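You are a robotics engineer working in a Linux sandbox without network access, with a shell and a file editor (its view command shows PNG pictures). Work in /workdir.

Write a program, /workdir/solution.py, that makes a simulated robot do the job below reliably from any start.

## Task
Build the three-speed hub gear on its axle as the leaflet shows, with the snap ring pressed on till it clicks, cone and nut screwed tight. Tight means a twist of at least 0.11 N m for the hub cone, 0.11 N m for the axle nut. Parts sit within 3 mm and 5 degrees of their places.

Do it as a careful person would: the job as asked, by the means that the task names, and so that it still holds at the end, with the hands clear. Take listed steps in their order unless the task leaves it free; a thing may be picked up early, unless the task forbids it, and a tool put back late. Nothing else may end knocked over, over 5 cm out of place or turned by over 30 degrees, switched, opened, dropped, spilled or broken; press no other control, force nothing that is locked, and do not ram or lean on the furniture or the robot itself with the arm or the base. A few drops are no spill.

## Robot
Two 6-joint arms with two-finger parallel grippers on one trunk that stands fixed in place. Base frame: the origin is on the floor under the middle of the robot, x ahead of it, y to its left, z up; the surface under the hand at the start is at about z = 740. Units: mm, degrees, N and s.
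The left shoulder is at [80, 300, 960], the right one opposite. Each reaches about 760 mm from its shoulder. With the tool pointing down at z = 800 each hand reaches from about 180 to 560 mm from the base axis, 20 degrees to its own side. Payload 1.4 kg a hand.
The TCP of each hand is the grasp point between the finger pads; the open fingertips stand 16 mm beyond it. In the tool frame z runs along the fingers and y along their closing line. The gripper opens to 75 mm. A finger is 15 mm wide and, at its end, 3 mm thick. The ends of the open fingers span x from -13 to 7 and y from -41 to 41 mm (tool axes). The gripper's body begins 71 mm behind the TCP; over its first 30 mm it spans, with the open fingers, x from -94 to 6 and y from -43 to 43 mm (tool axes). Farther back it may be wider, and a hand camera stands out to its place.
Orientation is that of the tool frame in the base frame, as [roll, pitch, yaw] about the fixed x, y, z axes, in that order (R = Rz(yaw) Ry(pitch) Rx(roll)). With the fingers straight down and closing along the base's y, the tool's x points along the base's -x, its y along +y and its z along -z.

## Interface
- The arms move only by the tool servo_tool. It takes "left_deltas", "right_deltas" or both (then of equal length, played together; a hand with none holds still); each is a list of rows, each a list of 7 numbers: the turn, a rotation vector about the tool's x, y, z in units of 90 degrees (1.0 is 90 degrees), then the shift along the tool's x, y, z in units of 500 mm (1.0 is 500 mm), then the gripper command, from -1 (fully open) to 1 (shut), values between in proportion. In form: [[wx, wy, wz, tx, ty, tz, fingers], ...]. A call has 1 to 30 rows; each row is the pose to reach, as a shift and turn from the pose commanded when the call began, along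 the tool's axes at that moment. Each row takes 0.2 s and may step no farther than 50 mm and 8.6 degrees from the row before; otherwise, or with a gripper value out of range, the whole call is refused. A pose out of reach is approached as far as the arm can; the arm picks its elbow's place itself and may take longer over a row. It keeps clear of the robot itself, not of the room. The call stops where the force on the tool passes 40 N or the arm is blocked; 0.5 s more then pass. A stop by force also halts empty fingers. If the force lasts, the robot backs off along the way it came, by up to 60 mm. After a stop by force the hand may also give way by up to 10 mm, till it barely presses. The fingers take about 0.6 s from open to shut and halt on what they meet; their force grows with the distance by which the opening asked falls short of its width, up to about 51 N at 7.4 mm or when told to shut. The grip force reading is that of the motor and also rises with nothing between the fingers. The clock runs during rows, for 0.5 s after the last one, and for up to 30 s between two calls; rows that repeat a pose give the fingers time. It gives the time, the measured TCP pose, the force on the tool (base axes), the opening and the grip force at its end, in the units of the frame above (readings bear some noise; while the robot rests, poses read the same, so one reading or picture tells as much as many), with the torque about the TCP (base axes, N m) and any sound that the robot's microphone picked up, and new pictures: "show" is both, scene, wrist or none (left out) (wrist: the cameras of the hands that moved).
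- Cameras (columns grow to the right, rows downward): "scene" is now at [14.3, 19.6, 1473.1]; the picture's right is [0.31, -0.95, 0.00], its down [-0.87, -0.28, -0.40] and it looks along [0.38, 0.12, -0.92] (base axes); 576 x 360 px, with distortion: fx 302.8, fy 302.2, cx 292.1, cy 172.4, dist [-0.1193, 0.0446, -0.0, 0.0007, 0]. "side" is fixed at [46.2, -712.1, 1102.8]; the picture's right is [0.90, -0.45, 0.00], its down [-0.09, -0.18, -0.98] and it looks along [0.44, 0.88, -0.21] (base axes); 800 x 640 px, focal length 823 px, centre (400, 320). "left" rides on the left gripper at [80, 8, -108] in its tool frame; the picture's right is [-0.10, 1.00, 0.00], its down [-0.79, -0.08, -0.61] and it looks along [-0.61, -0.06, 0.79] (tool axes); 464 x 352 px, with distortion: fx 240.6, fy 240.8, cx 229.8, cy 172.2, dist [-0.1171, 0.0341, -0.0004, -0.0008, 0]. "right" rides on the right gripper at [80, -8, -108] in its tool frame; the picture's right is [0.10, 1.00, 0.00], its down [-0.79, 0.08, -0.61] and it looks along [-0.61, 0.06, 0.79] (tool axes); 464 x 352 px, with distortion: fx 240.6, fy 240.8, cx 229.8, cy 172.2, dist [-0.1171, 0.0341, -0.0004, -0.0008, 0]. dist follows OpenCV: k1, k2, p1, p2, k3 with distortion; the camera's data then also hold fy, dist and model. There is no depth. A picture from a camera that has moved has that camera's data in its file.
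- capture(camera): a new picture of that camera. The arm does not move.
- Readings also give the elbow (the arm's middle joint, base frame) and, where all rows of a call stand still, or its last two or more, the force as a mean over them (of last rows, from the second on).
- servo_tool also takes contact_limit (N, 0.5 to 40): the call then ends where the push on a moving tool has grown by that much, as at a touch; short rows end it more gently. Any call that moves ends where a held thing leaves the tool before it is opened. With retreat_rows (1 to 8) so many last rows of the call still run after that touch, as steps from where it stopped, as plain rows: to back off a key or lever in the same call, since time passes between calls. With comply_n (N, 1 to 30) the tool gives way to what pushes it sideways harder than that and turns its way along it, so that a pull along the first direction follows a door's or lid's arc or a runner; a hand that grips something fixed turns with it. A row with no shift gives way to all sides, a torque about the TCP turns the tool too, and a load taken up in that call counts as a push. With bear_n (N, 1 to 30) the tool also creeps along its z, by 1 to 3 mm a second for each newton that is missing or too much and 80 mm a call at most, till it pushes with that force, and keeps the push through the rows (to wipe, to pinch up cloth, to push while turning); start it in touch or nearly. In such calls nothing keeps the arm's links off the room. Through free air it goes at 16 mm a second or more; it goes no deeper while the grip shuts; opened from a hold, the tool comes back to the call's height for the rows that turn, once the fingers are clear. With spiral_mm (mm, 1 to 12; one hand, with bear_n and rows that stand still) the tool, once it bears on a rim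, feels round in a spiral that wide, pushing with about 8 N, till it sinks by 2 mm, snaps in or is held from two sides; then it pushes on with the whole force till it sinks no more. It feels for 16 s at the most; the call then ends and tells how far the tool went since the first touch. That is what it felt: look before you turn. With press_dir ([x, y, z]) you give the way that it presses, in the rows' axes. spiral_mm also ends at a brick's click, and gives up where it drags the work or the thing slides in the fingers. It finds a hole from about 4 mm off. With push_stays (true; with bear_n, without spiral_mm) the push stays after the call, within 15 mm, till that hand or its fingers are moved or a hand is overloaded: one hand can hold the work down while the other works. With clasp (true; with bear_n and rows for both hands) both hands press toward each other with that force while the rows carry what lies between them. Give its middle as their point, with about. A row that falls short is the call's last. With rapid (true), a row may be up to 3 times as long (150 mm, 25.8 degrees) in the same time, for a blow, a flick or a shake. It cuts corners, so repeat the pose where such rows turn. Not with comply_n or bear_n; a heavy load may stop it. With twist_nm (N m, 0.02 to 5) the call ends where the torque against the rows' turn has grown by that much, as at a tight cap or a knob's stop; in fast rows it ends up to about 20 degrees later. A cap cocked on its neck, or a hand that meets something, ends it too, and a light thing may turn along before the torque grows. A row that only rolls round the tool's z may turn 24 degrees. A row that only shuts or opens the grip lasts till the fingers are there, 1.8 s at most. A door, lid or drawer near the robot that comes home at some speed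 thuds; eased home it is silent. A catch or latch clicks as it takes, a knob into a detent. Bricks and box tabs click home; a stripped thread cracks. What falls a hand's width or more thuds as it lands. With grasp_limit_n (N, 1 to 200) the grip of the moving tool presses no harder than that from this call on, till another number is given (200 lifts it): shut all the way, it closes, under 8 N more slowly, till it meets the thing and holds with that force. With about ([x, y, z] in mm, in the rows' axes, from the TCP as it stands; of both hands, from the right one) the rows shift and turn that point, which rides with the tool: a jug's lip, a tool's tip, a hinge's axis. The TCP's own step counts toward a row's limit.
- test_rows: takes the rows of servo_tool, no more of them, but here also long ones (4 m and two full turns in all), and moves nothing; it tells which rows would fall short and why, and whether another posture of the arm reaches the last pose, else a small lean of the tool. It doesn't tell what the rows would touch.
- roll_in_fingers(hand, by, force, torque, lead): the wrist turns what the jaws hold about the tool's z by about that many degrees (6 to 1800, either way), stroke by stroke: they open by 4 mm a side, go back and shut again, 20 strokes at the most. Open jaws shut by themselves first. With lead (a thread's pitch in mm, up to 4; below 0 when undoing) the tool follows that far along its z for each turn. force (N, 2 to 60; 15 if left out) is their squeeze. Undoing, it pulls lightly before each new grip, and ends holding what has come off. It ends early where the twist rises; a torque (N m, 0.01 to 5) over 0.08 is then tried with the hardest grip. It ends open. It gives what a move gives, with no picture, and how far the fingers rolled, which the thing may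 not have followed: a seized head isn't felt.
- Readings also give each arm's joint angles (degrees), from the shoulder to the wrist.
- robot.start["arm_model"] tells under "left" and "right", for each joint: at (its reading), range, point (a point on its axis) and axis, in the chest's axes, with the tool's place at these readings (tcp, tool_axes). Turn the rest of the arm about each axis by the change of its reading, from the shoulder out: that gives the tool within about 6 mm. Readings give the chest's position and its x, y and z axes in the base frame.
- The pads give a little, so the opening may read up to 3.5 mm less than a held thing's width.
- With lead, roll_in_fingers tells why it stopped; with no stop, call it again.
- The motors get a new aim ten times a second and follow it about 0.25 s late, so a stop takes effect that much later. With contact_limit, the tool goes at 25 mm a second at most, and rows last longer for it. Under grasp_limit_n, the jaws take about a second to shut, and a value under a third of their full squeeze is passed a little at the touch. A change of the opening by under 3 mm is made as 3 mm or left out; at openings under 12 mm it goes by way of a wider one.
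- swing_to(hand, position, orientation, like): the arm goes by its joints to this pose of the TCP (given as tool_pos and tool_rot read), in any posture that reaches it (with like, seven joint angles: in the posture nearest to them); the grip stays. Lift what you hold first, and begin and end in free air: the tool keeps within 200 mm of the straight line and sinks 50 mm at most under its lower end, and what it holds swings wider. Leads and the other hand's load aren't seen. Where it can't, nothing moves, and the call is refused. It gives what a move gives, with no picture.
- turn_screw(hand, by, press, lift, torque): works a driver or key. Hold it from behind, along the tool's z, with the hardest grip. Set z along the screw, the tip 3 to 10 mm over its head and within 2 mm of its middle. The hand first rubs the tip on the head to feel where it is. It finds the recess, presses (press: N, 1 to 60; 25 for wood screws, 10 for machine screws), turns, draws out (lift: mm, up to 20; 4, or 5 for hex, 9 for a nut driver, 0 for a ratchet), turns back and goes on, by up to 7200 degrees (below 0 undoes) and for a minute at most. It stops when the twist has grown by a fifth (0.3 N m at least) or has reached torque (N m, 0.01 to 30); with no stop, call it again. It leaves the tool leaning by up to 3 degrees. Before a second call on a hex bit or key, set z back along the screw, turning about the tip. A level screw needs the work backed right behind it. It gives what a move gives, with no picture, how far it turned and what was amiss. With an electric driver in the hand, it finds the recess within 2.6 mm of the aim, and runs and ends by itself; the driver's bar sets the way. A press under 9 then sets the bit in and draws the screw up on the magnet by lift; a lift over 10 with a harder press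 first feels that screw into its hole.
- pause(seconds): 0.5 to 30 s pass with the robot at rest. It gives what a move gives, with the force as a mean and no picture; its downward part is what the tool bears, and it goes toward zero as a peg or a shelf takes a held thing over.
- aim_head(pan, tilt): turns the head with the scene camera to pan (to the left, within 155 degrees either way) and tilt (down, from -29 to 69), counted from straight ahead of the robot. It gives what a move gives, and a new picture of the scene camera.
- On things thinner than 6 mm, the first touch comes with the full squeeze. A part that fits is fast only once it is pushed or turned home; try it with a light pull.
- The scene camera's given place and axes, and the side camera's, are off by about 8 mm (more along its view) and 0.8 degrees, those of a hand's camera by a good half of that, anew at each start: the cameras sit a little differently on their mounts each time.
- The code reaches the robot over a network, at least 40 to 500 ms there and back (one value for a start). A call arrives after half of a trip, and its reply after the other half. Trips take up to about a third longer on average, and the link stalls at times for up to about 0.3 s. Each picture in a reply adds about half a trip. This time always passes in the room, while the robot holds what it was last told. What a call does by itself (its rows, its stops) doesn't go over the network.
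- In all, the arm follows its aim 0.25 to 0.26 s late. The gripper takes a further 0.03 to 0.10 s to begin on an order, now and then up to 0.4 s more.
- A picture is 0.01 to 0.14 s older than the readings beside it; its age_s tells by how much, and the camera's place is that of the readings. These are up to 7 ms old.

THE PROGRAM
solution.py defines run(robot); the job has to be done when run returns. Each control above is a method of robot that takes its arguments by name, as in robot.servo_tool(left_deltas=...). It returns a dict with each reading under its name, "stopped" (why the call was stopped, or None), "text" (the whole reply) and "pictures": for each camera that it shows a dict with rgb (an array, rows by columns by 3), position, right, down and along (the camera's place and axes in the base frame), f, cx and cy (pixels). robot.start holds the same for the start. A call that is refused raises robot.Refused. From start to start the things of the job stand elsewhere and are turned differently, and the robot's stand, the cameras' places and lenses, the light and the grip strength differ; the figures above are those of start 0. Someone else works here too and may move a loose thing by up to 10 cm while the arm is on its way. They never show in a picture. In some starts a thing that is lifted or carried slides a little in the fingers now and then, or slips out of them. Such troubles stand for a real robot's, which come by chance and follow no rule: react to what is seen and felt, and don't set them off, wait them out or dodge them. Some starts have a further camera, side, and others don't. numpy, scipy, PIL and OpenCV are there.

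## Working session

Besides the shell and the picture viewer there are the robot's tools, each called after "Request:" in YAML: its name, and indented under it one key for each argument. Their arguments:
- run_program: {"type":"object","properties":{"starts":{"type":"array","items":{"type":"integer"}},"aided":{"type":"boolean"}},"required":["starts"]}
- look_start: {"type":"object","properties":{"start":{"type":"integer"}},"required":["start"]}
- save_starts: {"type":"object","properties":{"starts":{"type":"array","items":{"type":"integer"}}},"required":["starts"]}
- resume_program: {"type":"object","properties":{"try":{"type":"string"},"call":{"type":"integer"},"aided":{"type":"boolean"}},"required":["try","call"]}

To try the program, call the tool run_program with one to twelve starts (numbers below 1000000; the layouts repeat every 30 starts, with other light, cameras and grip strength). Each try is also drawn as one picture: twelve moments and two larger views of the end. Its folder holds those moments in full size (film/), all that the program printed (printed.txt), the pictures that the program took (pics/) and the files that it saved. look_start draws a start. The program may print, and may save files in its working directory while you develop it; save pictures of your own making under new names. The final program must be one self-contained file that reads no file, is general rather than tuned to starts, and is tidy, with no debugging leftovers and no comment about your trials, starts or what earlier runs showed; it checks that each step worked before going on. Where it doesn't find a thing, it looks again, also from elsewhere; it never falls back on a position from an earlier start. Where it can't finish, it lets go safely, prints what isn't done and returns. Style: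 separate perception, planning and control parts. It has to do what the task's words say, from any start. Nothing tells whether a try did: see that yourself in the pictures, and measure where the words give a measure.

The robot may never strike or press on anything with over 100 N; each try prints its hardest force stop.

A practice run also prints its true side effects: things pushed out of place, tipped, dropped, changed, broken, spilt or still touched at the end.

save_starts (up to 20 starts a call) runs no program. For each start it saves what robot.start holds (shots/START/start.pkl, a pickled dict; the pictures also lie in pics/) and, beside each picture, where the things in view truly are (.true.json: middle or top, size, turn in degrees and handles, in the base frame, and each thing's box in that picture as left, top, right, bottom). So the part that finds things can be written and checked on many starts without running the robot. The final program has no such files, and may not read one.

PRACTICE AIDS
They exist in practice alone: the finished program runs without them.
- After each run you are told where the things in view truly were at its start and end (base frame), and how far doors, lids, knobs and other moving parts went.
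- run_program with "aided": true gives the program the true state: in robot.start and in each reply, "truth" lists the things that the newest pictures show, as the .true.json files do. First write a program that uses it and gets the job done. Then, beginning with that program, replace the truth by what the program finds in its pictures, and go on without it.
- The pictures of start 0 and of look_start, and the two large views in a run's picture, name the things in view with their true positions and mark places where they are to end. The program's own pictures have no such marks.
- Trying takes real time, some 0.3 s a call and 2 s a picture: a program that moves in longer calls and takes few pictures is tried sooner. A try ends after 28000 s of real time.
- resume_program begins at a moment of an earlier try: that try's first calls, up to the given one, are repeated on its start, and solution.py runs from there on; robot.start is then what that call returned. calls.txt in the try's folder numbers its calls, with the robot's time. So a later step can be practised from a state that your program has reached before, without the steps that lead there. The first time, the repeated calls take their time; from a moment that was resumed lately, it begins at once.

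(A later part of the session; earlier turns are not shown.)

```bash
cd /workdir; cat src/00_head.py src/10_geometry.py src/20_kinematics.py src/30_shapes.py src/32_models.py
```

```text
"""Builds the three-speed hub gear on its axle."""

import collections
import functools
import itertools
import math

import cv2
import numpy as np
from scipy.linalg import block_diag
from scipy.spatial import ConvexHull, cKDTree
from scipy.spatial.transform import Rotation

# ---------------------------------------------------------------------------
# Geometry: millimetres and degrees, poses as 4 x 4 matrices
# ---------------------------------------------------------------------------

TABLE = 740.0
UP = np.array([0.0, 0.0, 1.0])


def rot(vector):
    """Rotation matrix of a rotation vector."""
    return cv2.Rodrigues(np.radians(np.asarray(vector, float)))[0]


def rotvec(R):
    """Rotation vector of a rotation matrix."""
    w = np.array([R[2, 1] - R[1, 2], R[0, 2] - R[2, 0], R[1, 0] - R[0, 1]]) / 2
    sine, cosine = np.linalg.norm(w), (np.trace(R) - 1) / 2
    if sine < 1e-4 and cosine < 0:
        return np.degrees(cv2.Rodrigues(R)[0].ravel())
    return np.degrees(w * (np.arctan2(sine, cosine) / sine if sine > 1e-12 else 1))


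def frame(position=(0, 0, 0), R=None):
    T = np.eye(4)
    T[:3, 3] = position
    if R is not None:
        T[:3, :3] = R
    return T


def twist(x):
    """Pose of a shift x[:3] and a rotation vector x[3:]."""
    return frame(x[:3], rot(x[3:6]))


def untwist(T):
    return np.r_[T[:3, 3], rotvec(T[:3, :3])]


def inv(T):
    return frame(-T[:3, :3].T @ T[:3, 3], T[:3, :3].T)


def apply(T, points):
    return np.asarray(points, float) @ T[:3, :3].T + T[:3, 3]


def shifted(T, shift):
    """T moved along the axes of the base frame."""
    return frame(shift) @ T


def raised(T, height):
    return shifted(T, UP * height)


def turned(T, vector, about):
    """T turned by a rotation vector about a point of the base frame."""
    return frame(about, rot(vector)) @ frame(-np.asarray(about, float)) @ T


def between(A, B, part):
    """The pose that lies the given part of the way from A to B."""
    R = A[:3, :3] @ rot(rotvec(A[:3, :3].T @ B[:3, :3]) * part)
    return frame(A[:3, 3] + (B[:3, 3] - A[:3, 3]) * part, R)


def upright(position, yaw=0.0):
    return frame(position, rot(UP * yaw))


def leaning(position, azimuth, pitch):
    """Tool pose with a level closing line, the fingers leaning out by pitch toward azimuth."""
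    return frame(position, rot(UP * azimuth) @ rot((0, -pitch, 0)) @ np.diag([-1.0, 1.0, -1.0]))


def heading(vector):
    return np.degrees(np.arctan2(vector[1], vector[0]))


def direction(azimuth):
    return rot(UP * azimuth)[:, 0]


def yaw_of(T):
    return np.degrees(np.arctan2(T[1, 0] - T[0, 1], T[0, 0] + T[1, 1]))


def tilt_of(T):
    return np.degrees(np.arccos(np.clip(T[2, 2], -1, 1)))


def azimuth_of(tool):
    return heading(tool[:3, 1]) - 90


def wrap(angle, period=360.0):
    return (angle + period / 2) % period - period / 2


def norm(vector):
    return float(np.linalg.norm(vector))


def ngon(radius, corners, phase=0.0, centre=(0, 0)):
    angles = np.radians(phase) + np.arange(corners) * 2 * np.pi / corners
    return np.c_[np.cos(angles), np.sin(angles)] * radius + centre


def rectangle(length, width, centre=(0, 0), yaw=0.0):
    corners = np.array([[1, 1], [-1, 1], [-1, -1], [1, -1]]) * (length / 2, width / 2)
    return corners @ rot(UP * yaw)[:2, :2].T + centre


# ---------------------------------------------------------------------------
# Kinematics
# ---------------------------------------------------------------------------

class Chain:
    """Nominal kinematics of one arm. Joints: swivel, shoulder, elbow, wrist pitch, yaw and roll."""

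    AXES = (2, 1, 1, 1, 0, 2)
    MASSES = np.array([0.0, 1.47, 0.98, 0.47, 0.40, 0.70])

    def __init__(self, model, chest):
        real = [i for i, axis in enumerate(model["axis"]) if norm(axis) > 0.5]
        points = np.array(model["point"])[real] + chest
        axes = np.array(model["axis"])[real]
        tool = frame(np.array(model["tcp"]) + chest, rot(rotvec(np.array(model["tool_axes"]).T)))
        wrist = points[5] + axes[5] * np.dot(points[4] - points[5], axes[5])
        self.base = np.r_[points[0, :2], points[1, 2]]
        self.links = np.zeros((6, 3))
        self.links[0] = self.base
        self.links[1, 0] = norm(points[1] - self.base)
        self.links[2:5, 2] = [norm(points[2] - points[1]), norm(points[3] - points[2]), norm(wrist - points[3])]
        self.tip = -apply(inv(tool), wrist)
        self.centres = np.r_[self.links[1:] / 2, [UP * 0.45 * self.tip[2]]]
        at = self.joints(tool)
        signs = np.sign([np.dot(T[:3, k], a) for T, k, a in zip(self.frames(at), self.AXES, axes)])
        travel = np.array(model["range"])[real] - np.array(model["at"])[real, None]
        self.limits = np.sort(at[:, None] + signs[:, None] * travel, axis=1)
        self.limits[2, 0] = 0.0

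    def frames(self, q):
        """Frames of the six links and of the tool."""
        T, out = np.eye(4), []
        for link, axis, angle in zip(self.links, self.AXES, np.radians(q)):
            i, j = (axis + 1) % 3, (axis + 2) % 3
            step = frame(link)
            step[i, i] = step[j, j] = math.cos(angle)
            step[j, i] = math.sin(angle)
            step[i, j] = -step[j, i]
            T = T @ step
            out.append(T)
        return np.array(out + [T @ frame(self.tip)])

    def tool(self, q):
        return self.frames(q)[6]

    def joints(self, T):
        """Joint angles for a tool pose; out of reach the elbow comes out straight."""
        wrist = T[:3, 3] - T[:3, :3] @ self.tip - self.base
        swivel = math.atan2(wrist[1], wrist[0])
        cos, sin = math.cos(swivel), math.sin(swivel)
        ahead, aside = cos * T[0] + sin * T[1], cos * T[1] - sin * T[0]
        lean = math.atan2(ahead[2], T[2, 2]) % (2 * math.pi)
        upper, fore, hand = self.links[2:5, 2]
        out = math.hypot(wrist[0], wrist[1]) - self.links[1, 0] - hand * math.sin(lean)
        up = wrist[2] - hand * math.cos(lean)
        elbow = math.acos(min(1, max(-1, (out ** 2 + up ** 2 - upper ** 2 - fore ** 2) / (2 * upper * fore))))
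        shoulder = math.atan2(out, up) - math.atan2(fore * math.sin(elbow), upper + fore * math.cos(elbow))
        yaw = -math.asin(min(1, max(-1, aside[2])))
        return np.degrees([swivel, shoulder, elbow, lean - shoulder - elbow, yaw, math.atan2(aside[0], aside[1])])

    def margin(self, q):
        """Degrees between the joints and their nearest limit."""
        return min((q - self.limits[:, 0]).min(), (self.limits[:, 1] - q).min())

    def axes(self, frames):
        return frames[np.arange(6), :3, self.AXES]

    def gravity(self, q):
        """Torque (N m) of the arm's own weight about each joint."""
        frames = self.frames(q)
        centres = np.einsum("nij,nj->ni", frames[:6, :3, :3], self.centres) + frames[:6, :3, 3]
        mass = np.cumsum(self.MASSES[::-1])[::-1]
        moment = np.cumsum((centres * self.MASSES[:, None])[::-1], axis=0)[::-1] - mass[:, None] * frames[:6, :3, 3]
        axes = self.axes(frames)
        return 9.81e-3 * (moment[:, 0] * axes[:, 1] - moment[:, 1] * axes[:, 0])

    def torques(self, q, force, moment=(0, 0, 0)):
        """Joint torques (N m) with which the TCP exerts a force and a moment."""
        frames = self.frames(q)
        levers = (frames[6, :3, 3] - frames[:6, :3, 3]) / 1000
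        return (self.axes(frames) * (np.cross(levers, force) + moment)).sum(1)


# ---------------------------------------------------------------------------
# Models of the things, in their own frames (z up, origin under the middle)
# ---------------------------------------------------------------------------

class Shape:
    """Upright cylinders and convex solids, with sample points on the edges that a camera can see."""

    def __init__(self, spacing=1.5):
        self.spacing = spacing
        self.points = np.zeros((0, 3))
        self.tangents = np.zeros((0, 3))
        self.cylinders = []
        self.solids = []

    def _samples(self, length, least):
        return max(least, round(length / self.spacing))

    def _edge(self, points, tangents):
        self.points = np.r_[self.points, points]
        self.tangents = np.r_[self.tangents, tangents]
        return self

    def line(self, start, end):
        span = np.subtract(end, start)
        n = self._samples(norm(span), 1)
        return self._edge(start + np.outer((np.arange(n) + 0.5) / n, span), np.tile(span / norm(span), (n, 1)))

    def circle(self, radius, z, centre=(0, 0)):
        unit = ngon(1, self._samples(2 * np.pi * radius, 10))
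        return self._edge(np.c_[unit * radius + centre, 0 * unit[:, 0] + z], np.c_[-unit[:, 1], unit[:, 0], 0 * unit[:, 0]])

    def outline(self, corners, z):
        for start, end in zip(corners, np.roll(corners, -1, 0)):
            self.line(np.r_[start, z], np.r_[end, z])
        return self

    def cylinder(self, radius, low, high, centre=(0, 0), rims=(True, True), flanks=True):
        self.cylinders.append((*centre, radius, low, high, self._samples(high - low, 2) if flanks else 0))
        for z, seen in zip((low, high), rims):
            if seen:
                self.circle(radius, z, centre)
        return self

    def solid(self, corners):
        """A convex body that hides things but has no edges of its own."""
        corners = np.asarray(corners, float)
        self.solids.append((np.unique(ConvexHull(corners).equations.round(4), axis=0), corners))
        return self

    def prism(self, corners, low, high):
        self.solid([(*corner, z) for corner in corners for z in (low, high)])
        for corner in corners:
            self.line(np.r_[corner, low], np.r_[corner, high])
        return self.outline(corners, low).outline(corners, high)

    def join(self, other, pose):
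        """Adds another shape that stands upright at the pose."""
        for x, y, radius, low, high, n in other.cylinders:
            self.cylinders.append((*apply(pose, (x, y, 0))[:2], radius, low + pose[2, 3], high + pose[2, 3], n // 2))
        for _, corners in other.solids:
            self.solid(apply(pose, corners))
        some = slice(None, None, round(self.spacing / other.spacing))
        return self._edge(apply(pose, other.points[some]), other.tangents[some] @ pose[:3, :3].T)

    def edges(self, eye):
        """Points and tangents of all edges, with the cylinders' flanks as seen from eye."""
        points, tangents = [self.points], [self.tangents]
        for x, y, radius, low, high, n in self.cylinders:
            toward = math.atan2(eye[1] - y, eye[0] - x)
            spread = math.acos(min(1, radius / max(1e-6, math.hypot(eye[0] - x, eye[1] - y))))
            for angle in (toward + spread, toward - spread):
                foot = (x + radius * math.cos(angle), y + radius * math.sin(angle), low)
                points.append(foot + np.outer((np.arange(n) + 0.5) / max(n, 1), UP * (high - low)))
                tangents.append(np.tile(UP, (n, 1)))
        return np.concatenate(points), np.concatenate(tangents)

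    def hides(self, points, eye, grow):
        """Which of the points the shape, grown by so much, hides from eye."""
        rays, hidden = eye - points, np.zeros(len(points), bool)
        with np.errstate(all="ignore"):
            a = (rays[:, :2] ** 2).sum(1)
            for x, y, radius, low, high, _ in self.cylinders:
                offsets = points[:, :2] - (x, y)
                b = (offsets * rays[:, :2]).sum(1)
                root = np.sqrt(b * b - a * ((offsets ** 2).sum(1) - (radius + grow) ** 2))
                under, over = (low - grow - points[:, 2]) / rays[:, 2], (high + grow - points[:, 2]) / rays[:, 2]
                enter = np.maximum(np.maximum((-b - root) / a, np.minimum(under, over)), 0)
                hidden |= enter < np.minimum(np.minimum((-b + root) / a, np.maximum(under, over)), 1)
            for planes, _ in self.solids:
                slopes = rays @ planes[:, :3].T
                cuts = (grow - planes[:, 3] - points @ planes[:, :3].T) / slopes
                hidden |= np.where(slopes < 0, cuts, 0).max(1, initial=0) < np.where(slopes >= 0, cuts, 1).min(1, initial=1)
        return hidden

    def hulls(self):
        """The corners of each convex body."""
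        rounds = [np.array([(*corner, z) for corner in ngon(radius, 24, 0, (x, y)) for z in (low, high)])
                  for x, y, radius, low, high, _ in self.cylinders]
        return rounds + [corners for _, corners in self.solids]

    def cloud(self):
        """Points all over the surface."""
        points = []
        for corners in self.hulls:
            step = np.clip(np.ptp(corners, axis=0).max() / 20, 2.5, 14)
            for a, b, c in corners[ConvexHull(corners).simplices]:
                n = math.ceil(max(norm(b - a), norm(c - a), norm(c - b)) / step)
                i, j = np.triu_indices(n + 1)
                points.append(a + np.outer(i / n, b - a) + np.outer(1 - j / n, c - a))
        points = np.concatenate(points)
        step = np.clip(np.ptp(points, axis=0).max() / 50, 2, 12)
        return points[np.unique((points / step).round(), axis=0, return_index=True)[1]]


def mirrored(points, opening):
    """Points of one finger (y counted from its pad), placed on both fingers."""
    return [(np.array(points, float) + (0, opening / 2, 0)) * (1, side, 1) for side in (1, -1)]


def finger_outline(opening):
    """The edges of the fingers that the hand's own camera sees."""
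    shape = Shape(2)
    for chain in ([(4.87, 0, 16.45), (4.87, 3.34, 16.45), (5.57, 7.77, -11.25), (5.51, 23.16, -48)],
                  [(5.58, 3.36, -50), (4.87, 0, 16.45), (-5.98, 0, 14.33), (-20.68, 0.5, 0),
                   (-40.42, 1.86, -22), (-56.06, 2.78, -40)]):
        for points in mirrored(chain, opening):
            for start, end in zip(points, points[1:]):
                shape.line(start, end)
    return shape


def box(x, y, z):
    return list(itertools.product(x, y, z))


@functools.lru_cache(maxsize=None)
def hand_shape(opening, with_camera=True):
    """The gripper's bodies in the tool frame."""
    sections = [[(4.9, 0, 16.5), (4.9, 3.3, 16.5), (-6, 0, 14.3), (-6, 3.3, 14.3)],
                [(5.6, 1.4, -11), (5.6, 7.8, -11), (-31, 1.2, -11), (-31, 6, -11)],
                [(5.6, 3.3, -48), (5.6, 23.2, -48), (-64, 3.2, -48), (-64, 20, -48)]]
    shape = Shape()
    for corners in (sections[0] + sections[1], sections[1] + sections[2], box((-92, 6), (3, 24), (-70, -48))):
        for finger in mirrored(corners, opening):
            shape.solid(finger)
    shape.solid(box((-94, 6), (-45, 45), (-130, -56)))
    if with_camera:
        shape.solid(apply(frame((80, 0, -108), rot((0, -37.7, 0))), box((-22, 22), (-30, 30), (-27, 1))))
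        shape.solid(box((-25, 90), (-25, 25), (-140, -115))).solid(box((-78, 35), (-35, 35), (-205, -130)))
    return shape


PEDESTAL = Shape().solid(box((-160, 162), (-418, 418), (845, 895)))
FIXTURE = (Shape(2.5).prism(rectangle(64, 96), 0, 7.25).prism(rectangle(39.5, 39.5), 7.25, 28.2)
           .cylinder(12.76, 28.2, 40.8).cylinder(8.6, 40.8, 59).cylinder(8.57, 59, 69.6, rims=(False, True))
           .cylinder(4.67, 69.6, 145, rims=(False, False)).circle(3.66, 146.7))
FIXTURE_PLATE = Shape().solid(box((-32, 32), (-48, 48), (0, 7.25)))
FIXTURE_FITTINGS = Shape().solid(box((-18, 18), (-18, 18), (7, 28))).cylinder(12, 28, 70).cylinder(4.7, 70, 147)
for bolt in rectangle(40.1, 74.3):
    FIXTURE.circle(4.9, 11.45, bolt)
    FIXTURE_FITTINGS.cylinder(4.9, 7.25, 11.45, bolt)
```

```bash
cd /workdir; cat src/34_parts.py src/60_arm.py src/70_handling.py
```

```text
def tube(radius, height, bore, spacing=1.0):
    return Shape(spacing).cylinder(radius, 0, height).circle(bore, height)


PIN_HOLES = ngon(16.05, 3)
PAWL_SLOTS = ngon(17.7, 2, 90)


def cage_shape():
    shape = Shape().cylinder(28, 0, 5).cylinder(23.6, 5, 18).circle(9.1, 18)
    for hole in PIN_HOLES:
        shape.circle(2.7, 18, hole)
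    return shape


def plate_shape():
    shape = tube(22, 5, 5.35, 1.5)
    for hole in PIN_HOLES:
        shape.circle(2.8, 5, hole)
    return shape


def gear_ring_shape():
    shape = Shape().cylinder(28, 0, 33.8).cylinder(24, 33.8, 40).circle(10.9, 40)
    for slot in PAWL_SLOTS:
        shape.outline(rectangle(13.2, 6.1, slot), 40)
    return shape


def sprocket_shape():
    tooth = np.array([(22.9, -3.6), (29.2, -1.6), (29.2, 1.6), (22.9, 3.6)])
    teeth = np.concatenate([tooth @ rot(UP * (7 + k * 360 / 13))[:2, :2].T for k in range(13)])
    return Shape(1.2).cylinder(22.5, 0, 5, rims=(False, False), flanks=False).outline(teeth, 5).circle(18, 5)


def driver_shape():
    return Shape().cylinder(14.3, 0, 10).cylinder(21.5, 10, 14).cylinder(17.6, 14, 28).circle(12.7, 28)


BRASS, DARK, SILVER, BLUE = "brass", "dark", "silver", "blue"


class Kind:
    """A kind of part: its shape, the turn after which it looks the same (0 if round), and its colour."""

    def __init__(self, name, shape, period, colour):
        self.name, self.shape, self.period, self.colour = name, shape, period, colour
        corners = np.concatenate(shape.hulls)
        self.height, self.radius = corners[:, 2].max(), np.hypot(*corners[:, :2].T).max()
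        self.shows_at = self.height * (0.85 if colour == SILVER else 0.5)


CAGE = Kind("planet cage", cage_shape(), 120, BRASS)
PIN = Kind("pinion pin", Shape(1).cylinder(2.5, 0, 27.3, rims=(False, False)).circle(1.8, 28).circle(1.8, 0), 0, SILVER)
PINION = Kind("planet pinion", tube(7.4, 10, 2.5), 0, DARK)
PLATE = Kind("cage plate", plate_shape(), 120, BRASS)
CLUTCH = Kind("sliding clutch", tube(8, 19, 5.05).prism(rectangle(24, 6), 0, 4).prism(rectangle(6, 24), 0, 4), 90, DARK)
GEAR_RING = Kind("gear ring", gear_ring_shape(), 180, SILVER)
SPRING = Kind("clutch spring", tube(7, 18, 5.2), 0, BLUE)
PAWL = Kind("pawl", Shape(1).prism(rectangle(12, 5), 0, 14), 180, DARK)
BALL_RING = Kind("ball ring", tube(29, 20, 16, 1.5), 0, DARK)
DRIVER = Kind("sprocket driver", driver_shape(), 0, SILVER)
SPROCKET = Kind("sprocket", sprocket_shape(), 360 / 13, DARK)
SNAP_RING = Kind("snap ring", tube(21.8, 4, 18, 1.5), 0, BLUE)
RACE = Kind("ball race", tube(11.8, 3.5, 5.6), 0, BRASS)
CONE = Kind("hub cone", tube(11.25, 12.4, 4.5), 0, DARK)
NUT = Kind("axle nut", Shape(1).prism(ngon(9.6, 6), 0, 8.8).circle(4.8, 8.8), 60, SILVER)

LOOSE = {CAGE: 1, PINION: 3, CLUTCH: 1, GEAR_RING: 1, SPRING: 1, PAWL: 2, BALL_RING: 1, DRIVER: 1, CONE: 1, NUT: 1}
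LYING = {PAWL: 2.5, SPRING: 7.0}
ON_TRAY = [(PIN, upright((-62, 95, 10))), (PIN, upright((-62, 55, 10))), (PIN, upright((-62, 15, 10))),
           (PLATE, upright((-5, 80.2, 20), 40)), (SPROCKET, upright((15.2, -5.2, 20), 10)),
           (SNAP_RING, upright((45.2, -88.5, 20))), (RACE, upright((-17.3, -85.8, 20)))]
TRAY = Shape(2.5).prism(rectangle(164, 240.4), 0, 10).prism(rectangle(28, 230.6, (-62, 0)), 10, 16)
TRAY_FITTINGS = Shape().cylinder(6, 10, 22, (55, 80)).solid(box((-66, -58), (-88, -24), (15, 16)))


def loaded_tray():
    """The tray with the parts that it holds at first."""
    shape = Shape(2.5).join(TRAY, np.eye(4))
    for kind, pose in ON_TRAY:
        shape.join(kind.shape, pose)
    return shape


# ---------------------------------------------------------------------------
# Control: one arm
# ---------------------------------------------------------------------------

class Setback(Exception):
    """A step did not go as planned; it may be tried again."""


def camera_pose(picture):
    axes = np.array([picture["right"], picture["down"], picture["along"]], float).T
    return frame(picture["position"], Rotation.from_matrix(axes).as_matrix())


class Arm:
    """Moves one hand to true poses, making up for the friction and the softness of its joints."""

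    FRICTION = np.array([0.1, 0.3, 0.25, 0.6, 0.55, 0.6])
    STIFFNESS = np.radians([250, 250, 300, 10, 10, 10])
    WIDE = 75.0

    def __init__(self, robot, side):
        self.robot, self.side = robot, side
        self.sign = 1 if side == "left" else -1
        self.chain = Chain(robot.start["arm_model"][side], np.array(robot.start["chest position"]))
        self.reply = robot.start
        self.commanded = self.reading
        self.body = Body(self.chain, inv(self.reading) @ camera_pose(robot.start["pictures"][side]))
        self.aim, self.lead, self.trim = self.chain.joints(self.reading), np.zeros(6), np.zeros(6)
        self.asked_opening = self.WIDE
        self.other = self.load = None
        self.rest = self.outlook(-20, 300, 975, 0)

    @property
    def reading(self):
        R = Rotation.from_euler("xyz", self.reply[self.side + "_tool_rot"], degrees=True).as_matrix()
        return frame(self.reply[self.side + "_tool_pos"], R)

    @property
    def posture(self):
        joints = self.chain.joints(self.reading)
        return Posture(joints, self.chain.joints(self.commanded) - joints)

    @property
    def tool(self):
        return self.body.tool(self.posture)

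    @property
    def opening(self):
        return self.reply[self.side + "_opening"]

    @property
    def stance(self):
        return Stance(self.body, self.posture, self.opening)

    def outlook(self, inward, reach, height, pitch, twisted=0):
        """Joint readings for a pose given by its bearing toward the other arm and its distance from the shoulder."""
        position = np.r_[self.chain.base[:2] + direction(-self.sign * inward)[:2] * reach, height]
        return self.chain.joints(leaning(position, -self.sign * (inward + twisted), pitch))

    def _take(self, reply):
        self.reply = self.other.reply = reply
        return reply

    def look(self):
        self._take(self.robot.pause(seconds=0.5))
        picture = self.robot.capture(camera=self.side)["pictures"][self.side]
        return HandView(picture, self.stance, self.other.stance)

    def reset(self, joints):
        """Swings to the joint readings through free air, which also makes the commanded pose known."""
        goal = self.chain.tool(joints)
        angles = Rotation.from_matrix(goal[:3, :3]).as_euler("xyz", degrees=True)
        self._take(self.robot.swing_to(hand=self.side, position=goal[:3, 3].tolist(), orientation=angles.tolist()))
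        self.commanded, self.aim, self.lead, self.trim = goal, joints, np.zeros(6), np.zeros(6)

    def _send(self, commands, **options):
        """Plays joint commands as rows."""
        poses = [self.commanded]
        for goal in map(self.chain.tool, commands):
            step = untwist(inv(poses[-1]) @ goal)
            n, start = math.ceil(max(norm(step[:3]) / 45, norm(step[3:]) / 8, 1)), poses[-1]
            poses += [between(start, goal, (k + 1) / n) for k in range(n)]
        fingers = 1 - 2 * self.asked_opening / self.WIDE
        for first in range(1, len(poses), 30):
            chunk = poses[first:first + 30]
            steps = [untwist(inv(self.commanded) @ pose) for pose in chunk]
            rows = [[*(step[3:] / 90).tolist(), *(step[:3] / 500).tolist(), fingers] for step in steps]
            reply = self._take(self.robot.servo_tool(**{self.side + "_deltas": rows}, show="none", **options))
            self.commanded = chunk[-1]
            if reply["stopped"]:
                self.commanded = self.reading
                self.aim, self.lead, self.trim = self.chain.joints(self.reading), np.zeros(6), np.zeros(6)
                raise Setback(f"the {self.side} arm stopped: {reply['stopped']}")
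            if any(key.startswith(self.side + " hand") for key in reply):
                self.reset(self.chain.joints(self.reading))
                raise Setback(f"the {self.side} arm fell short")

    def follow(self, path, push=0.0, **options):
        """Runs through joint readings, one a row, and pushes down with so many newtons on the way."""
        commands = []
        for joints, force in zip(path, np.broadcast_to(push, len(path))):
            step = joints + self.trim - self.aim
            self.lead = np.clip(self.lead + 6 * step, -self.FRICTION, self.FRICTION)
            self.aim = joints + self.trim
            commands.append(self.aim + self.lead + self.chain.torques(joints, -force * UP) / self.STIFFNESS)
        self._send(commands, **options)

    def swing(self, *stops):
        """Moves by the joints through the stops, easing in and out."""
        stops, self.trim = np.array([self.aim, *stops]), np.zeros(6)
        way = np.r_[0, np.cumsum(np.abs(np.diff(stops, axis=0)).max(1) + 1e-6)]
        parts = eased(math.ceil(way[-1] / 5) + 2) * way[-1]
        self.follow(np.array([np.interp(parts, way, joint) for joint in stops.T]).T)

    def glide(self, goal, speed=60.0, **options):
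        """Moves the tool along a straight line, at so many millimetres a second."""
        start, lag = self.body.tool(Posture(self.aim - self.trim, self.lead)), self.lead
        step = untwist(inv(start) @ goal)
        n = math.ceil(max(norm(step[:3]) / (0.2 * speed), norm(step[3:]) / 4)) + 1
        self.follow([self.body.joints(between(start, goal, part), lag) for part in eased(n)], **options)

    def settle(self, goal, within=0.5, tries=3):
        """Glides to a pose in free air and trims the joints till the readings agree."""
        self.glide(goal)
        for _ in range(tries):
            if norm(apply(self.tool, FINGERTIP[0]) - apply(goal, FINGERTIP[0])) < within:
                break
            joints = self.body.joints(goal, self.posture.lag)
            self.trim = np.clip(self.aim - self.posture.joints, -2.5, 2.5)
            self.follow([joints] * 2)

    def grip(self, opening, **options):
        self.asked_opening = float(np.clip(opening, 0, self.WIDE))
        self._send([self.chain.joints(self.commanded)] * 3, **options)


def eased(n):
    parts = np.arange(1, n + 1) / n
    return parts - 0.7 * np.sin(2 * np.pi * parts) / (2 * np.pi)


# ---------------------------------------------------------------------------
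# Control: taking parts and setting them down
# ---------------------------------------------------------------------------

SWEEP = [(240, 945, -10, [(-45, 0), (-10, 0), (25, -10), (60, -25)]),
         (370, 940, -3, [(68, -25), (42, -10), (15, 25), (-12, 0), (-40, 0)]),
         (470, 930, 15, [(-25, 0), (0, -10), (20, 25), (44, -10)])]


class Hands:
    """Both arms, with what they know of the bench."""

    def __init__(self, robot):
        self.arms = [Arm(robot, "left"), Arm(robot, "right")]
        self.arms[0].other, self.arms[1].other = self.arms[::-1]
        self.bench = self.planner = None

    def sweep(self):
        views = []
        for arm in self.arms:
            for reach, height, pitch, bearings in SWEEP:
                for inward, twisted in bearings:
                    arm.swing(arm.outlook(inward, reach, height, pitch, twisted))
                    views.append(arm.look())
            arm.swing(arm.rest)
        return views

    def get_acquainted(self):
        for arm in self.arms:
            arm.reset(arm.rest)
        views = self.sweep()
        for arm in self.arms:
            arm.body.find_mount([view.picture for view in views if view.own.body is arm.body][::2], Arm.WIDE)
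        self.bench = Bench(calibrate([arm.body for arm in self.arms], [view.update() for view in views]))
        self.planner = Planner(self.bench, self.arms)
        self.bench.take_stock(views)

    def travel(self, arm, joints):
        load = None if arm.load is None else apply(arm.hold, np.concatenate(arm.load.kind.shape.hulls))
        arm.swing(*self.planner.route(arm, joints, load))

    def retire(self, arm):
        if np.abs(arm.aim - arm.rest).max() > 3:
            self.travel(arm, arm.rest)

    def locate(self, part, views, doubt):
        """Fits a part at rest to views of one hand; the hand may be off by some millimetres in height too."""
        kind, pose, others = part.kind, part.pose, self.bench.bodies([part])
        if doubt > 3:
            view = views[-1]
            span = doubt * view.focal[0] / norm(pose[:3, 3] - view.pose[:3, 3])
            pose = slid(view, pose, match(view, kind.shape, pose, span, others)[0])
        for view in views:
            view.slack = 0.6
        found = fit(kind.shape, pose, spread((doubt, doubt, 2), (0.4, 0.4, 8), pose), views, others, (5, 4, 3, 2, 2))
        part.pose = found.pose
        return found.score

    def take(self, arm, part, tool):
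        """Closes in on a part by sight, grips it and lifts it."""
        grip, azimuth, pitch = GRIPS[part.kind], azimuth_of(tool), pitch_of(tool)
        turn = azimuth - yaw_of(part.pose)
        self.retire(arm.other)
        self.travel(arm, arm.body.joints(raised(tool, HOVER)))
        arm.grip(wide_for(part.kind))
        views = []
        for height, doubt in (18, 10), (0, 2):
            views.append(arm.look())
            score = self.locate(part, views, doubt)
            note("locate", part, views, score)
            if part.kind in (PAWL, NUT, SPROCKET):
                azimuth = yaw_of(part.pose) + turn
            arm.settle(raised(grasp(part.kind, part.pose[:3, 3], azimuth, pitch), height), 1.0)
        views.append(arm.look())
        note("locate", part, views, self.locate(part, views, 1))
        arm.hold = inv(arm.tool) @ part.pose
        arm.grip(0, grasp_limit_n=grip.force)
        arm.load = part
        arm.hold[1, 3] = 0
        note("gripped", arm.opening, grip.width)
        arm.glide(raised(arm.tool, HOVER))
        view = arm.look()
        view.slack = 0.3
        at = arm.tool @ arm.hold
        found = fit(part.kind.shape, at, spread(1, 2, at), [view])
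        note("held", part, [view], found.score, found.pose)
        note("change", untwist(inv(at) @ found.pose))
        arm.hold = inv(arm.tool) @ found.pose

    def register(self, view, others):
        """Corrects a view's camera pose by the fixture and what is built on it."""
        shape = Shape(1.5)
        for one, pose in self.bench.stack:
            shape.join(one, inv(self.bench.fixture) @ pose)
        found = sight(view, shape, self.bench.fixture, 6, others)
        change = self.bench.fixture @ inv(found.pose)
        note("register", view.own.body is self.arms[0].body, round(found.score, 2), round(found.samples), untwist(inv(self.bench.fixture) @ found.pose))
        return change, found

    def gauge(self, arm):
        """Measures where the held part is from the axle, by both hands' cameras."""
        part, views = arm.load, [arm.look(), arm.other.look()]
        changes = [self.register(view, [(part.kind.shape, arm.tool @ arm.hold)])[0] for view in views]
        for view, change in zip(views, changes):
            view.pose, view.slack = change @ view.pose, 0.2
            view.blockers = [(shape, (changes[0] if hand.body is arm.body else changes[1]) @ pose)
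                             for (shape, pose), hand in zip(view.blockers, (view.own, view.other))]
        at = changes[0] @ arm.tool @ arm.hold
        found = fit(part.kind.shape, at, spread(2, 2, at), views, self.bench.stack, (6, 4, 3, 2, 2))
        note("gauge", part, views, found.score, found.pose)
        part.pose = found.pose
        arm.hold = inv(changes[0] @ arm.tool) @ found.pose
        return inv(arm.tool) @ found.pose


def pitch_of(tool):
    return np.degrees(np.arctan2(tool[:3, 2] @ direction(azimuth_of(tool)), -tool[2, 2]))
```

```bash
cd /workdir; cat src/40_vision.py src/42_colour.py src/45_calibration.py
```

```text
# ---------------------------------------------------------------------------
# Perception: fitting models to pictures
# ---------------------------------------------------------------------------

class View:
    """A picture with its lens, the camera's pose and the robot's own parts that stand in it."""

    def __init__(self, picture, pose, blockers=()):
        self.picture, self.rgb = picture, picture["rgb"]
        self.focal = np.array([picture["f"], picture.get("fy", picture["f"])])
        self.centre = np.array([picture["cx"], picture["cy"]])
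        self.distortion = np.array(picture.get("dist", [0] * 5), float)
        self.pose = pose
        self.blockers = list(blockers)
        self.slack = 1.0

    def image(self):
        """The picture with its noise smoothed and its shadows lifted."""
        return cv2.GaussianBlur(255 * (self.rgb.astype(np.float32) / 255) ** 0.8, (0, 0), 0.6)

    def slopes(self):
        return [cv2.Sobel(self.image, -1, dx, 1 - dx) / 8 for dx in (1, 0)]

    def contrast(self):
        return contrast_to_bench(self.rgb)

    def clear(self):
        """The pixels that no part of the robot covers."""
        return ~silhouette(self, self.blockers, 3)

    def pixels(self, points):
        """Pixels of points given in the camera's frame."""
        depth = np.maximum(points[:, 2], 1)
        x, y = np.clip(points[:, 0] / depth, -3, 3), np.clip(points[:, 1] / depth, -3, 3)
        r2 = x * x + y * y
        k1, k2, p1, p2, k3 = self.distortion
        gain = 1 + r2 * (k1 + r2 * (k2 + r2 * k3))
        return np.c_[x * gain + 2 * p1 * x * y + p2 * (r2 + 2 * x * x),
                     y * gain + p1 * (r2 + 2 * y * y) + 2 * p2 * x * y] * self.focal + self.centre

    def project(self, points):
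        return self.pixels(apply(inv(self.pose), np.reshape(points, (-1, 3))))

    def on_level(self, pixels, z):
        """Where the rays through the pixels meet the level z."""
        lens = np.array([[self.focal[0], 0, self.centre[0]], [0, self.focal[1], self.centre[1]], [0, 0, 1]])
        flat = cv2.undistortPoints(np.reshape(pixels, (-1, 1, 2)).astype(float), lens, self.distortion)[:, 0]
        rays = np.c_[flat, np.ones(len(flat))] @ self.pose[:3, :3].T
        return self.pose[:3, 3] + rays * ((z - self.pose[2, 3]) / np.minimum(rays[:, 2:], -1e-3))

    def inside(self, pixels, border=3):
        return ((pixels > border) & (pixels < np.array(self.rgb.shape[1::-1]) - 1 - border)).all(-1)

    def edges(self, shape, pose, others=()):
        """The shape's visible edge samples: points, pixels, image normals and weights."""
        to_camera = inv(self.pose) @ pose
        eye = inv(to_camera)[:3, 3]
        points, tangents = shape.edges(eye)
        seen = apply(to_camera, points)
        pixels = self.pixels(seen)
        keep = self.inside(pixels) & (seen[:, 2] > 20) & ~shape.hides(points, eye, -0.2)
        for other, at in (*others, *self.blockers):
            into = inv(at)
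            keep[keep] = ~other.hides(apply(into @ pose, points[keep]), apply(into, self.pose[:3, 3]), 0.4)
        points, pixels = points[keep], pixels[keep]
        along = self.pixels(apply(to_camera, points + 0.5 * tangents[keep])) - pixels
        length = np.linalg.norm(along, axis=1) + 1e-9
        normals = np.c_[-along[:, 1], along[:, 0]] / length[:, None]
        return points, pixels, normals, np.minimum(1, length * shape.spacing)

    def seek(self, pixels, normals, reach):
        """Offset along each normal to the likeliest edge in the picture, and how distinct it is (0 to 1)."""
        steps = np.arange(-reach - 1.5, reach + 1.51, 0.5)
        lines = pixels[:, None] + steps[None, :, None] * normals[:, None]
        across = np.c_[normals[:, 1], -normals[:, 0]][:, None]
        profile = sum(sample(self.image, lines + side * across) for side in (-0.8, 0, 0.8)) / 3
        slope = cv2.blur(np.linalg.norm(profile[:, 2:] - profile[:, :-2], axis=2), (3, 1))
        left, middle, right, steps = slope[:, :-2], slope[:, 1:-1], slope[:, 2:], steps[2:-2]
        merit = np.sqrt(middle) * ((middle >= left) & (middle > right)) * np.exp(-(steps / reach) ** 2)
        best = np.arange(len(pixels)), merit.argmax(1)
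        bend = np.minimum(left[best] - 2 * middle[best] + right[best], -1e-6)
        offsets = steps[best[1]] + np.clip(0.25 * (left[best] - right[best]) / bend, -0.5, 0.5)
        return offsets, np.clip((middle[best] - 3) / 8, 0, 1) * (merit[best] > 0)

    def gradients(self, pose, points, normals):
        """How far edge samples move along their normals when the shape shifts and turns in its own frame."""
        to_camera = inv(self.pose) @ pose
        seen = apply(to_camera, points)
        pixels = self.pixels(seen)
        shift = np.array([((self.pixels(seen + 0.05 * axis) - pixels) * normals).sum(1) / 0.05
                          for axis in to_camera[:3, :3].T]).T
        return np.c_[shift, np.radians(np.cross(points, shift))]


def sample(image, pixels):
    pixels = pixels.astype(np.float32)
    return cv2.remap(image, pixels[..., 0], pixels[..., 1], cv2.INTER_LINEAR, borderMode=cv2.BORDER_REPLICATE)


Fit = collections.namedtuple("Fit", "pose score samples information")
EDGE_NOISE = 0.8


def spread(shift, turn, pose=None, about=(0, 0, 0)):
    """Covariance of a pose in its own frame, from deviations along and about the base frame's axes."""
    R = np.eye(3) if pose is None else pose[:3, :3].T
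    mix = np.zeros((6, 6))
    mix[:3, :3] = mix[3:, 3:] = R
    mix[:3, 3:] = np.radians(np.cross(about, R.T).T)
    return mix @ np.diag(np.r_[np.ones(3) * shift, np.ones(3) * turn] ** 2) @ mix.T


def fit(shape, pose, covariance, views, others=(), reaches=(4, 3, 2, 2)):
    """Moves a shape from a first guess till its edges lie on those in the pictures."""
    x, shifts = np.zeros(6), np.zeros(2 * len(views))
    prior = block_diag(np.linalg.inv(covariance), *[np.eye(2) / view.slack ** 2 for view in views])
    for reach in reaches:
        at, rows = pose @ twist(x), []
        for i, view in enumerate(views):
            points, pixels, normals, weights = view.edges(shape, at, others)
            if len(points):
                offsets, distinct = view.seek(pixels + shifts[2 * i:2 * i + 2], normals, reach)
                slide = np.zeros((len(points), len(shifts)))
                slide[:, 2 * i:2 * i + 2] = normals
                rows.append(np.c_[offsets, weights, distinct, view.gradients(at, points, normals), slide])
        if sum(map(len, rows)) < 6:
            return Fit(pose, 0.0, 0.0, np.zeros((6, 6)))
        rows = np.concatenate(rows)
        offsets, weights, distinct, J = rows[:, 0], rows[:, 1], rows[:, 2], rows[:, 3:]
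        step = np.zeros(J.shape[1])
        for scale in reach / np.array([1, 1.7, 2.4, 3]):
            w = weights * distinct / (1 + ((J @ step - offsets) / scale) ** 2) ** 2 / EDGE_NOISE ** 2
            information = J.T @ (J * w[:, None])
            step = np.linalg.solve(information + prior, J.T @ (w * offsets) - prior @ np.r_[x, shifts])
        x, shifts = x + step[:6], shifts + step[6:]
    agree = distinct * np.exp(-((J @ step - offsets) / 0.9) ** 2)
    return Fit(pose @ twist(x), float(agree @ weights / weights.sum()), float(weights.sum()), information[:6, :6])


def match(view, shape, pose, span, others=(), step=1.5):
    """The shift in the picture, of span pixels at most, that best lays the shape's edges on the picture's."""
    _, pixels, normals, weights = view.edges(shape, pose, others)
    if len(pixels) < 6:
        return np.zeros(2), 0.0
    few = slice(None, None, 1 + len(pixels) // 200)
    pixels, normals, weights = pixels[few], normals[few], weights[few]
    steps = np.arange(-math.ceil(span / step), math.ceil(span / step) + 1) * step
    shifts = np.stack(np.meshgrid(steps, steps), -1).reshape(-1, 1, 2)
    right, down = (sample(slope, pixels + shifts) for slope in view.slopes)
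    across = np.linalg.norm(right * normals[:, :1] + down * normals[:, 1:], axis=2)
    along = np.linalg.norm(right * normals[:, 1:] - down * normals[:, :1], axis=2)
    merit = ((across - along) / (across + along + 6)) @ weights / weights.sum()
    return shifts[merit.argmax(), 0], float(merit.max())


def slid(view, pose, shift):
    """The pose moved along its level so that it appears shifted by so many pixels."""
    return frame(view.on_level(view.project(pose[:3, 3]) + shift, pose[2, 3])[0], pose[:3, :3])


def tints(rgb):
    """Log ratios of red and of blue to green, and the log of green."""
    logs = np.log(cv2.GaussianBlur(rgb.astype(np.float32), (0, 0), 0.8) + 8)
    return np.dstack([logs[..., 0] - logs[..., 1], logs[..., 2] - logs[..., 1], logs[..., 1]])


def contrast_to_bench(rgb):
    """The tints of a picture less those of the green bench round about."""
    tint = tints(rgb)
    green = (tint[..., :2].max(2) < -0.02) & (tint[..., :2].sum(2) < -0.17) & (tint[..., 2] > 4.3)
    if green.sum() < 500:
        return tint - np.float32([-0.2, -0.17, 4.95])
    usual = np.median(tint[green], axis=0)
    plain = (np.abs(tint - usual) < (0.09, 0.09, 0.6)).all(2).astype(np.float32)[..., None]
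    small = cv2.resize(np.dstack([tint * plain, plain]), None, fx=0.125, fy=0.125, interpolation=cv2.INTER_AREA)
    small = cv2.GaussianBlur(small, (0, 0), 2.5) + np.r_[usual, 1].astype(np.float32) * 0.002
    return tint - cv2.resize(small[..., :3] / small[..., 3:], rgb.shape[1::-1])


def stands_out(contrast):
    """How surely (0 to 1) each pixel shows something other than the bench."""
    hue = np.hypot(contrast[..., 0], contrast[..., 1])
    return np.clip(np.maximum(hue / 0.26, np.abs(contrast[..., 2] + 0.1) / 0.8), 0, 1)


def silhouette(view, things, grow=0):
    """Mask of the pixels that the shapes cover."""
    mask = np.zeros(view.rgb.shape[:2], np.uint8)
    for shape, pose in things:
        for corners in shape.hulls:
            seen = apply(inv(view.pose) @ pose, corners)
            seen = seen[(seen[:, 2] > 5) & (np.abs(seen[:, :2]).max(1) < 2.5 * seen[:, 2])]
            if len(seen) > 2:
                cv2.fillConvexPoly(mask, cv2.convexHull((view.pixels(seen) * 16).round().astype(np.int32)), 1, shift=4)
    return cv2.dilate(mask, np.ones((2 * grow + 1,) * 2, np.uint8)) > 0


def blobs(mask, least):
    """The pixels of each patch of a mask."""
    count, labels, stats, _ = cv2.connectedComponentsWithStats(mask.astype(np.uint8))
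    for label in range(1, count):
        left, top, width, height, area = stats[label]
        if area >= least:
            yield np.argwhere(labels[top:top + height, left:left + width] == label)[:, ::-1] + (left, top)


# ---------------------------------------------------------------------------
# Perception: where the hands and their cameras truly are
# ---------------------------------------------------------------------------

Posture = collections.namedtuple("Posture", "joints lag")
Stance = collections.namedtuple("Stance", "body posture opening")
Sighting = collections.namedtuple("Sighting", "body posture landmark seen weight")


class HandView(View):
    """A picture by a hand's camera, with the stances of that hand and of the other."""

    def __init__(self, picture, own, other):
        super().__init__(picture, np.eye(4))
        self.own, self.other = own, other
        self.update()

    def update(self):
        """Places the camera and the hands by the newest calibration."""
        self.pose = self.own.body.camera(self.own.posture)
        self.blockers = [(hand_shape(round(hand.opening), hand is self.other), hand.body.tool(hand.posture))
                         for hand in (self.own, self.other)]
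        return self


class Body:
    """One arm as it truly is: joint offsets, sag, backlash, and the camera's seat on the hand."""

    EXPECTED = np.array([[0] * 6, [0, 0.1, 0.1, 0.4, 0.4, 0.4], [-0.06] * 6, [0] * 6], float).ravel()
    DEVIATION = np.array([[1.5, 1.5, 2, 3, 3, 3], [0.01, 0.1, 0.1, 0.4, 0.4, 0.4], [0.06] * 6,
                          [2, 2, 2, 0.5, 0.5, 0.5]]).ravel()

    def __init__(self, chain, mount):
        self.chain = chain
        self.mount = mount
        self.errors = self.EXPECTED.copy()

    def _terms(self, posture):
        return np.array([np.ones(6), self.chain.gravity(posture.joints), np.tanh(posture.lag / 0.15)])

    def _bend(self, posture):
        return (self._terms(posture) * self.errors[:18].reshape(3, 6)).sum(0)

    def tool(self, posture):
        return self.chain.tool(posture.joints + self._bend(posture)) @ twist(self.errors[18:])

    def camera(self, posture):
        return self.tool(posture) @ self.mount

    def joints(self, tool, lag=np.zeros(6)):
        """The joint readings at which the tool truly has this pose."""
        true = self.chain.joints(tool @ inv(twist(self.errors[18:])))
        return true - self._bend(Posture(true - self.errors[:6], lag))

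    def sensitivity(self, posture, pose):
        """How a pose that rides with the hand moves, in its own frame, with each error."""
        frames = self.chain.frames(posture.joints + self._bend(posture))
        axes = np.r_[self.chain.axes(frames), frames[6, :3, :3].T]
        pivots = frames[[0, 1, 2, 3, 4, 5, 6, 6, 6], :3, 3]
        R = pose[:3, :3]
        turns = np.c_[np.radians(np.cross(axes, pose[:3, 3] - pivots)) @ R, axes @ R].T
        shifts = np.c_[axes[6:] @ R, np.zeros((3, 3))].T
        return np.hstack([turns[:, :6] * term for term in self._terms(posture)] + [shifts, turns[:, 6:]])

    def find_mount(self, pictures, opening):
        """Fits the camera's seat on the hand to the fingers in its pictures."""
        fingers = finger_outline(opening)
        views = [View(picture, self.mount) for picture in pictures]
        for view in views:
            view.slack = 0.05
        fits = []
        for depth in range(-18, 19, 6):
            guess = frame(self.mount[:3, 2] * depth)
            shift = np.median([match(view, fingers, guess, 33, step=2)[0] for view in views], axis=0)
            guess = shifted(guess, self.mount[:3, :2] @ shift * (norm(self.mount[:3, 3]) + depth) / views[0].focal[0])
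            fits.append(fit(fingers, guess, spread(5, 0.5, about=self.mount[:3, 3]), views, reaches=(8, 6, 4, 3, 2, 2)))
        found = max(fits, key=lambda found: found.score)
        self.mount = inv(found.pose) @ self.mount
        return found.score


class Calibration:
    """Adjusts the arms' errors and the places of landmarks on the table to all sightings."""

    UNMODELLED = np.diag([0.4] * 3 + [0.1] * 3) ** 2

    def __init__(self, bodies):
        self.bodies = bodies
        self.places = {}
        self.sightings = []

    def add(self, view, landmark, found):
        """Takes in a fit of a landmark to one view."""
        self.places.setdefault(landmark, upright((*found.pose[:2, 3], TABLE), yaw_of(found.pose)))
        noise = np.linalg.inv(found.information / 3 + 1e-4 * np.eye(6)) + self.UNMODELLED
        weight = np.linalg.cholesky(np.linalg.inv(noise)).T
        self.sightings.append(Sighting(*view.own[:2], landmark, inv(view.pose) @ found.pose, weight))

    def solve(self, rounds=3, settled=True):
        size, names = len(Body.EXPECTED), list(self.places)
        first = size * len(self.bodies)
        prior = np.r_[np.tile(Body.DEVIATION, len(self.bodies)), np.full(3 * len(names), 100.0)] ** -2
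        for _ in range(rounds):
            state = np.concatenate([body.errors - Body.EXPECTED for body in self.bodies] + [np.zeros(3 * len(names))])
            normal, pull = np.diag(prior), -prior * state
            for body, posture, landmark, seen, weight in self.sightings:
                pose, J = body.camera(posture) @ seen, np.zeros((6, len(prior)))
                J[:, size * self.bodies.index(body) + np.arange(size)] = body.sensitivity(posture, pose)
                J[[0, 1, 5], first + 3 * names.index(landmark) + np.arange(3)] = -1
                misfit, J = weight @ untwist(inv(self.places[landmark]) @ pose), weight @ J
                trust = 1 / (1 + (norm(misfit) / 5) ** 2) if settled else min(1, 3 / max(norm(misfit), 1e-6))
                normal += trust * J.T @ J
                pull -= trust * J.T @ misfit
            step = np.linalg.solve(normal, pull)
            for body, change in zip(self.bodies, step[:first].reshape(-1, size)):
                body.errors += change
            for name, (x, y, yaw) in zip(names, step[first:].reshape(-1, 3)):
                self.places[name] = self.places[name] @ upright((x, y, 0), yaw)
```

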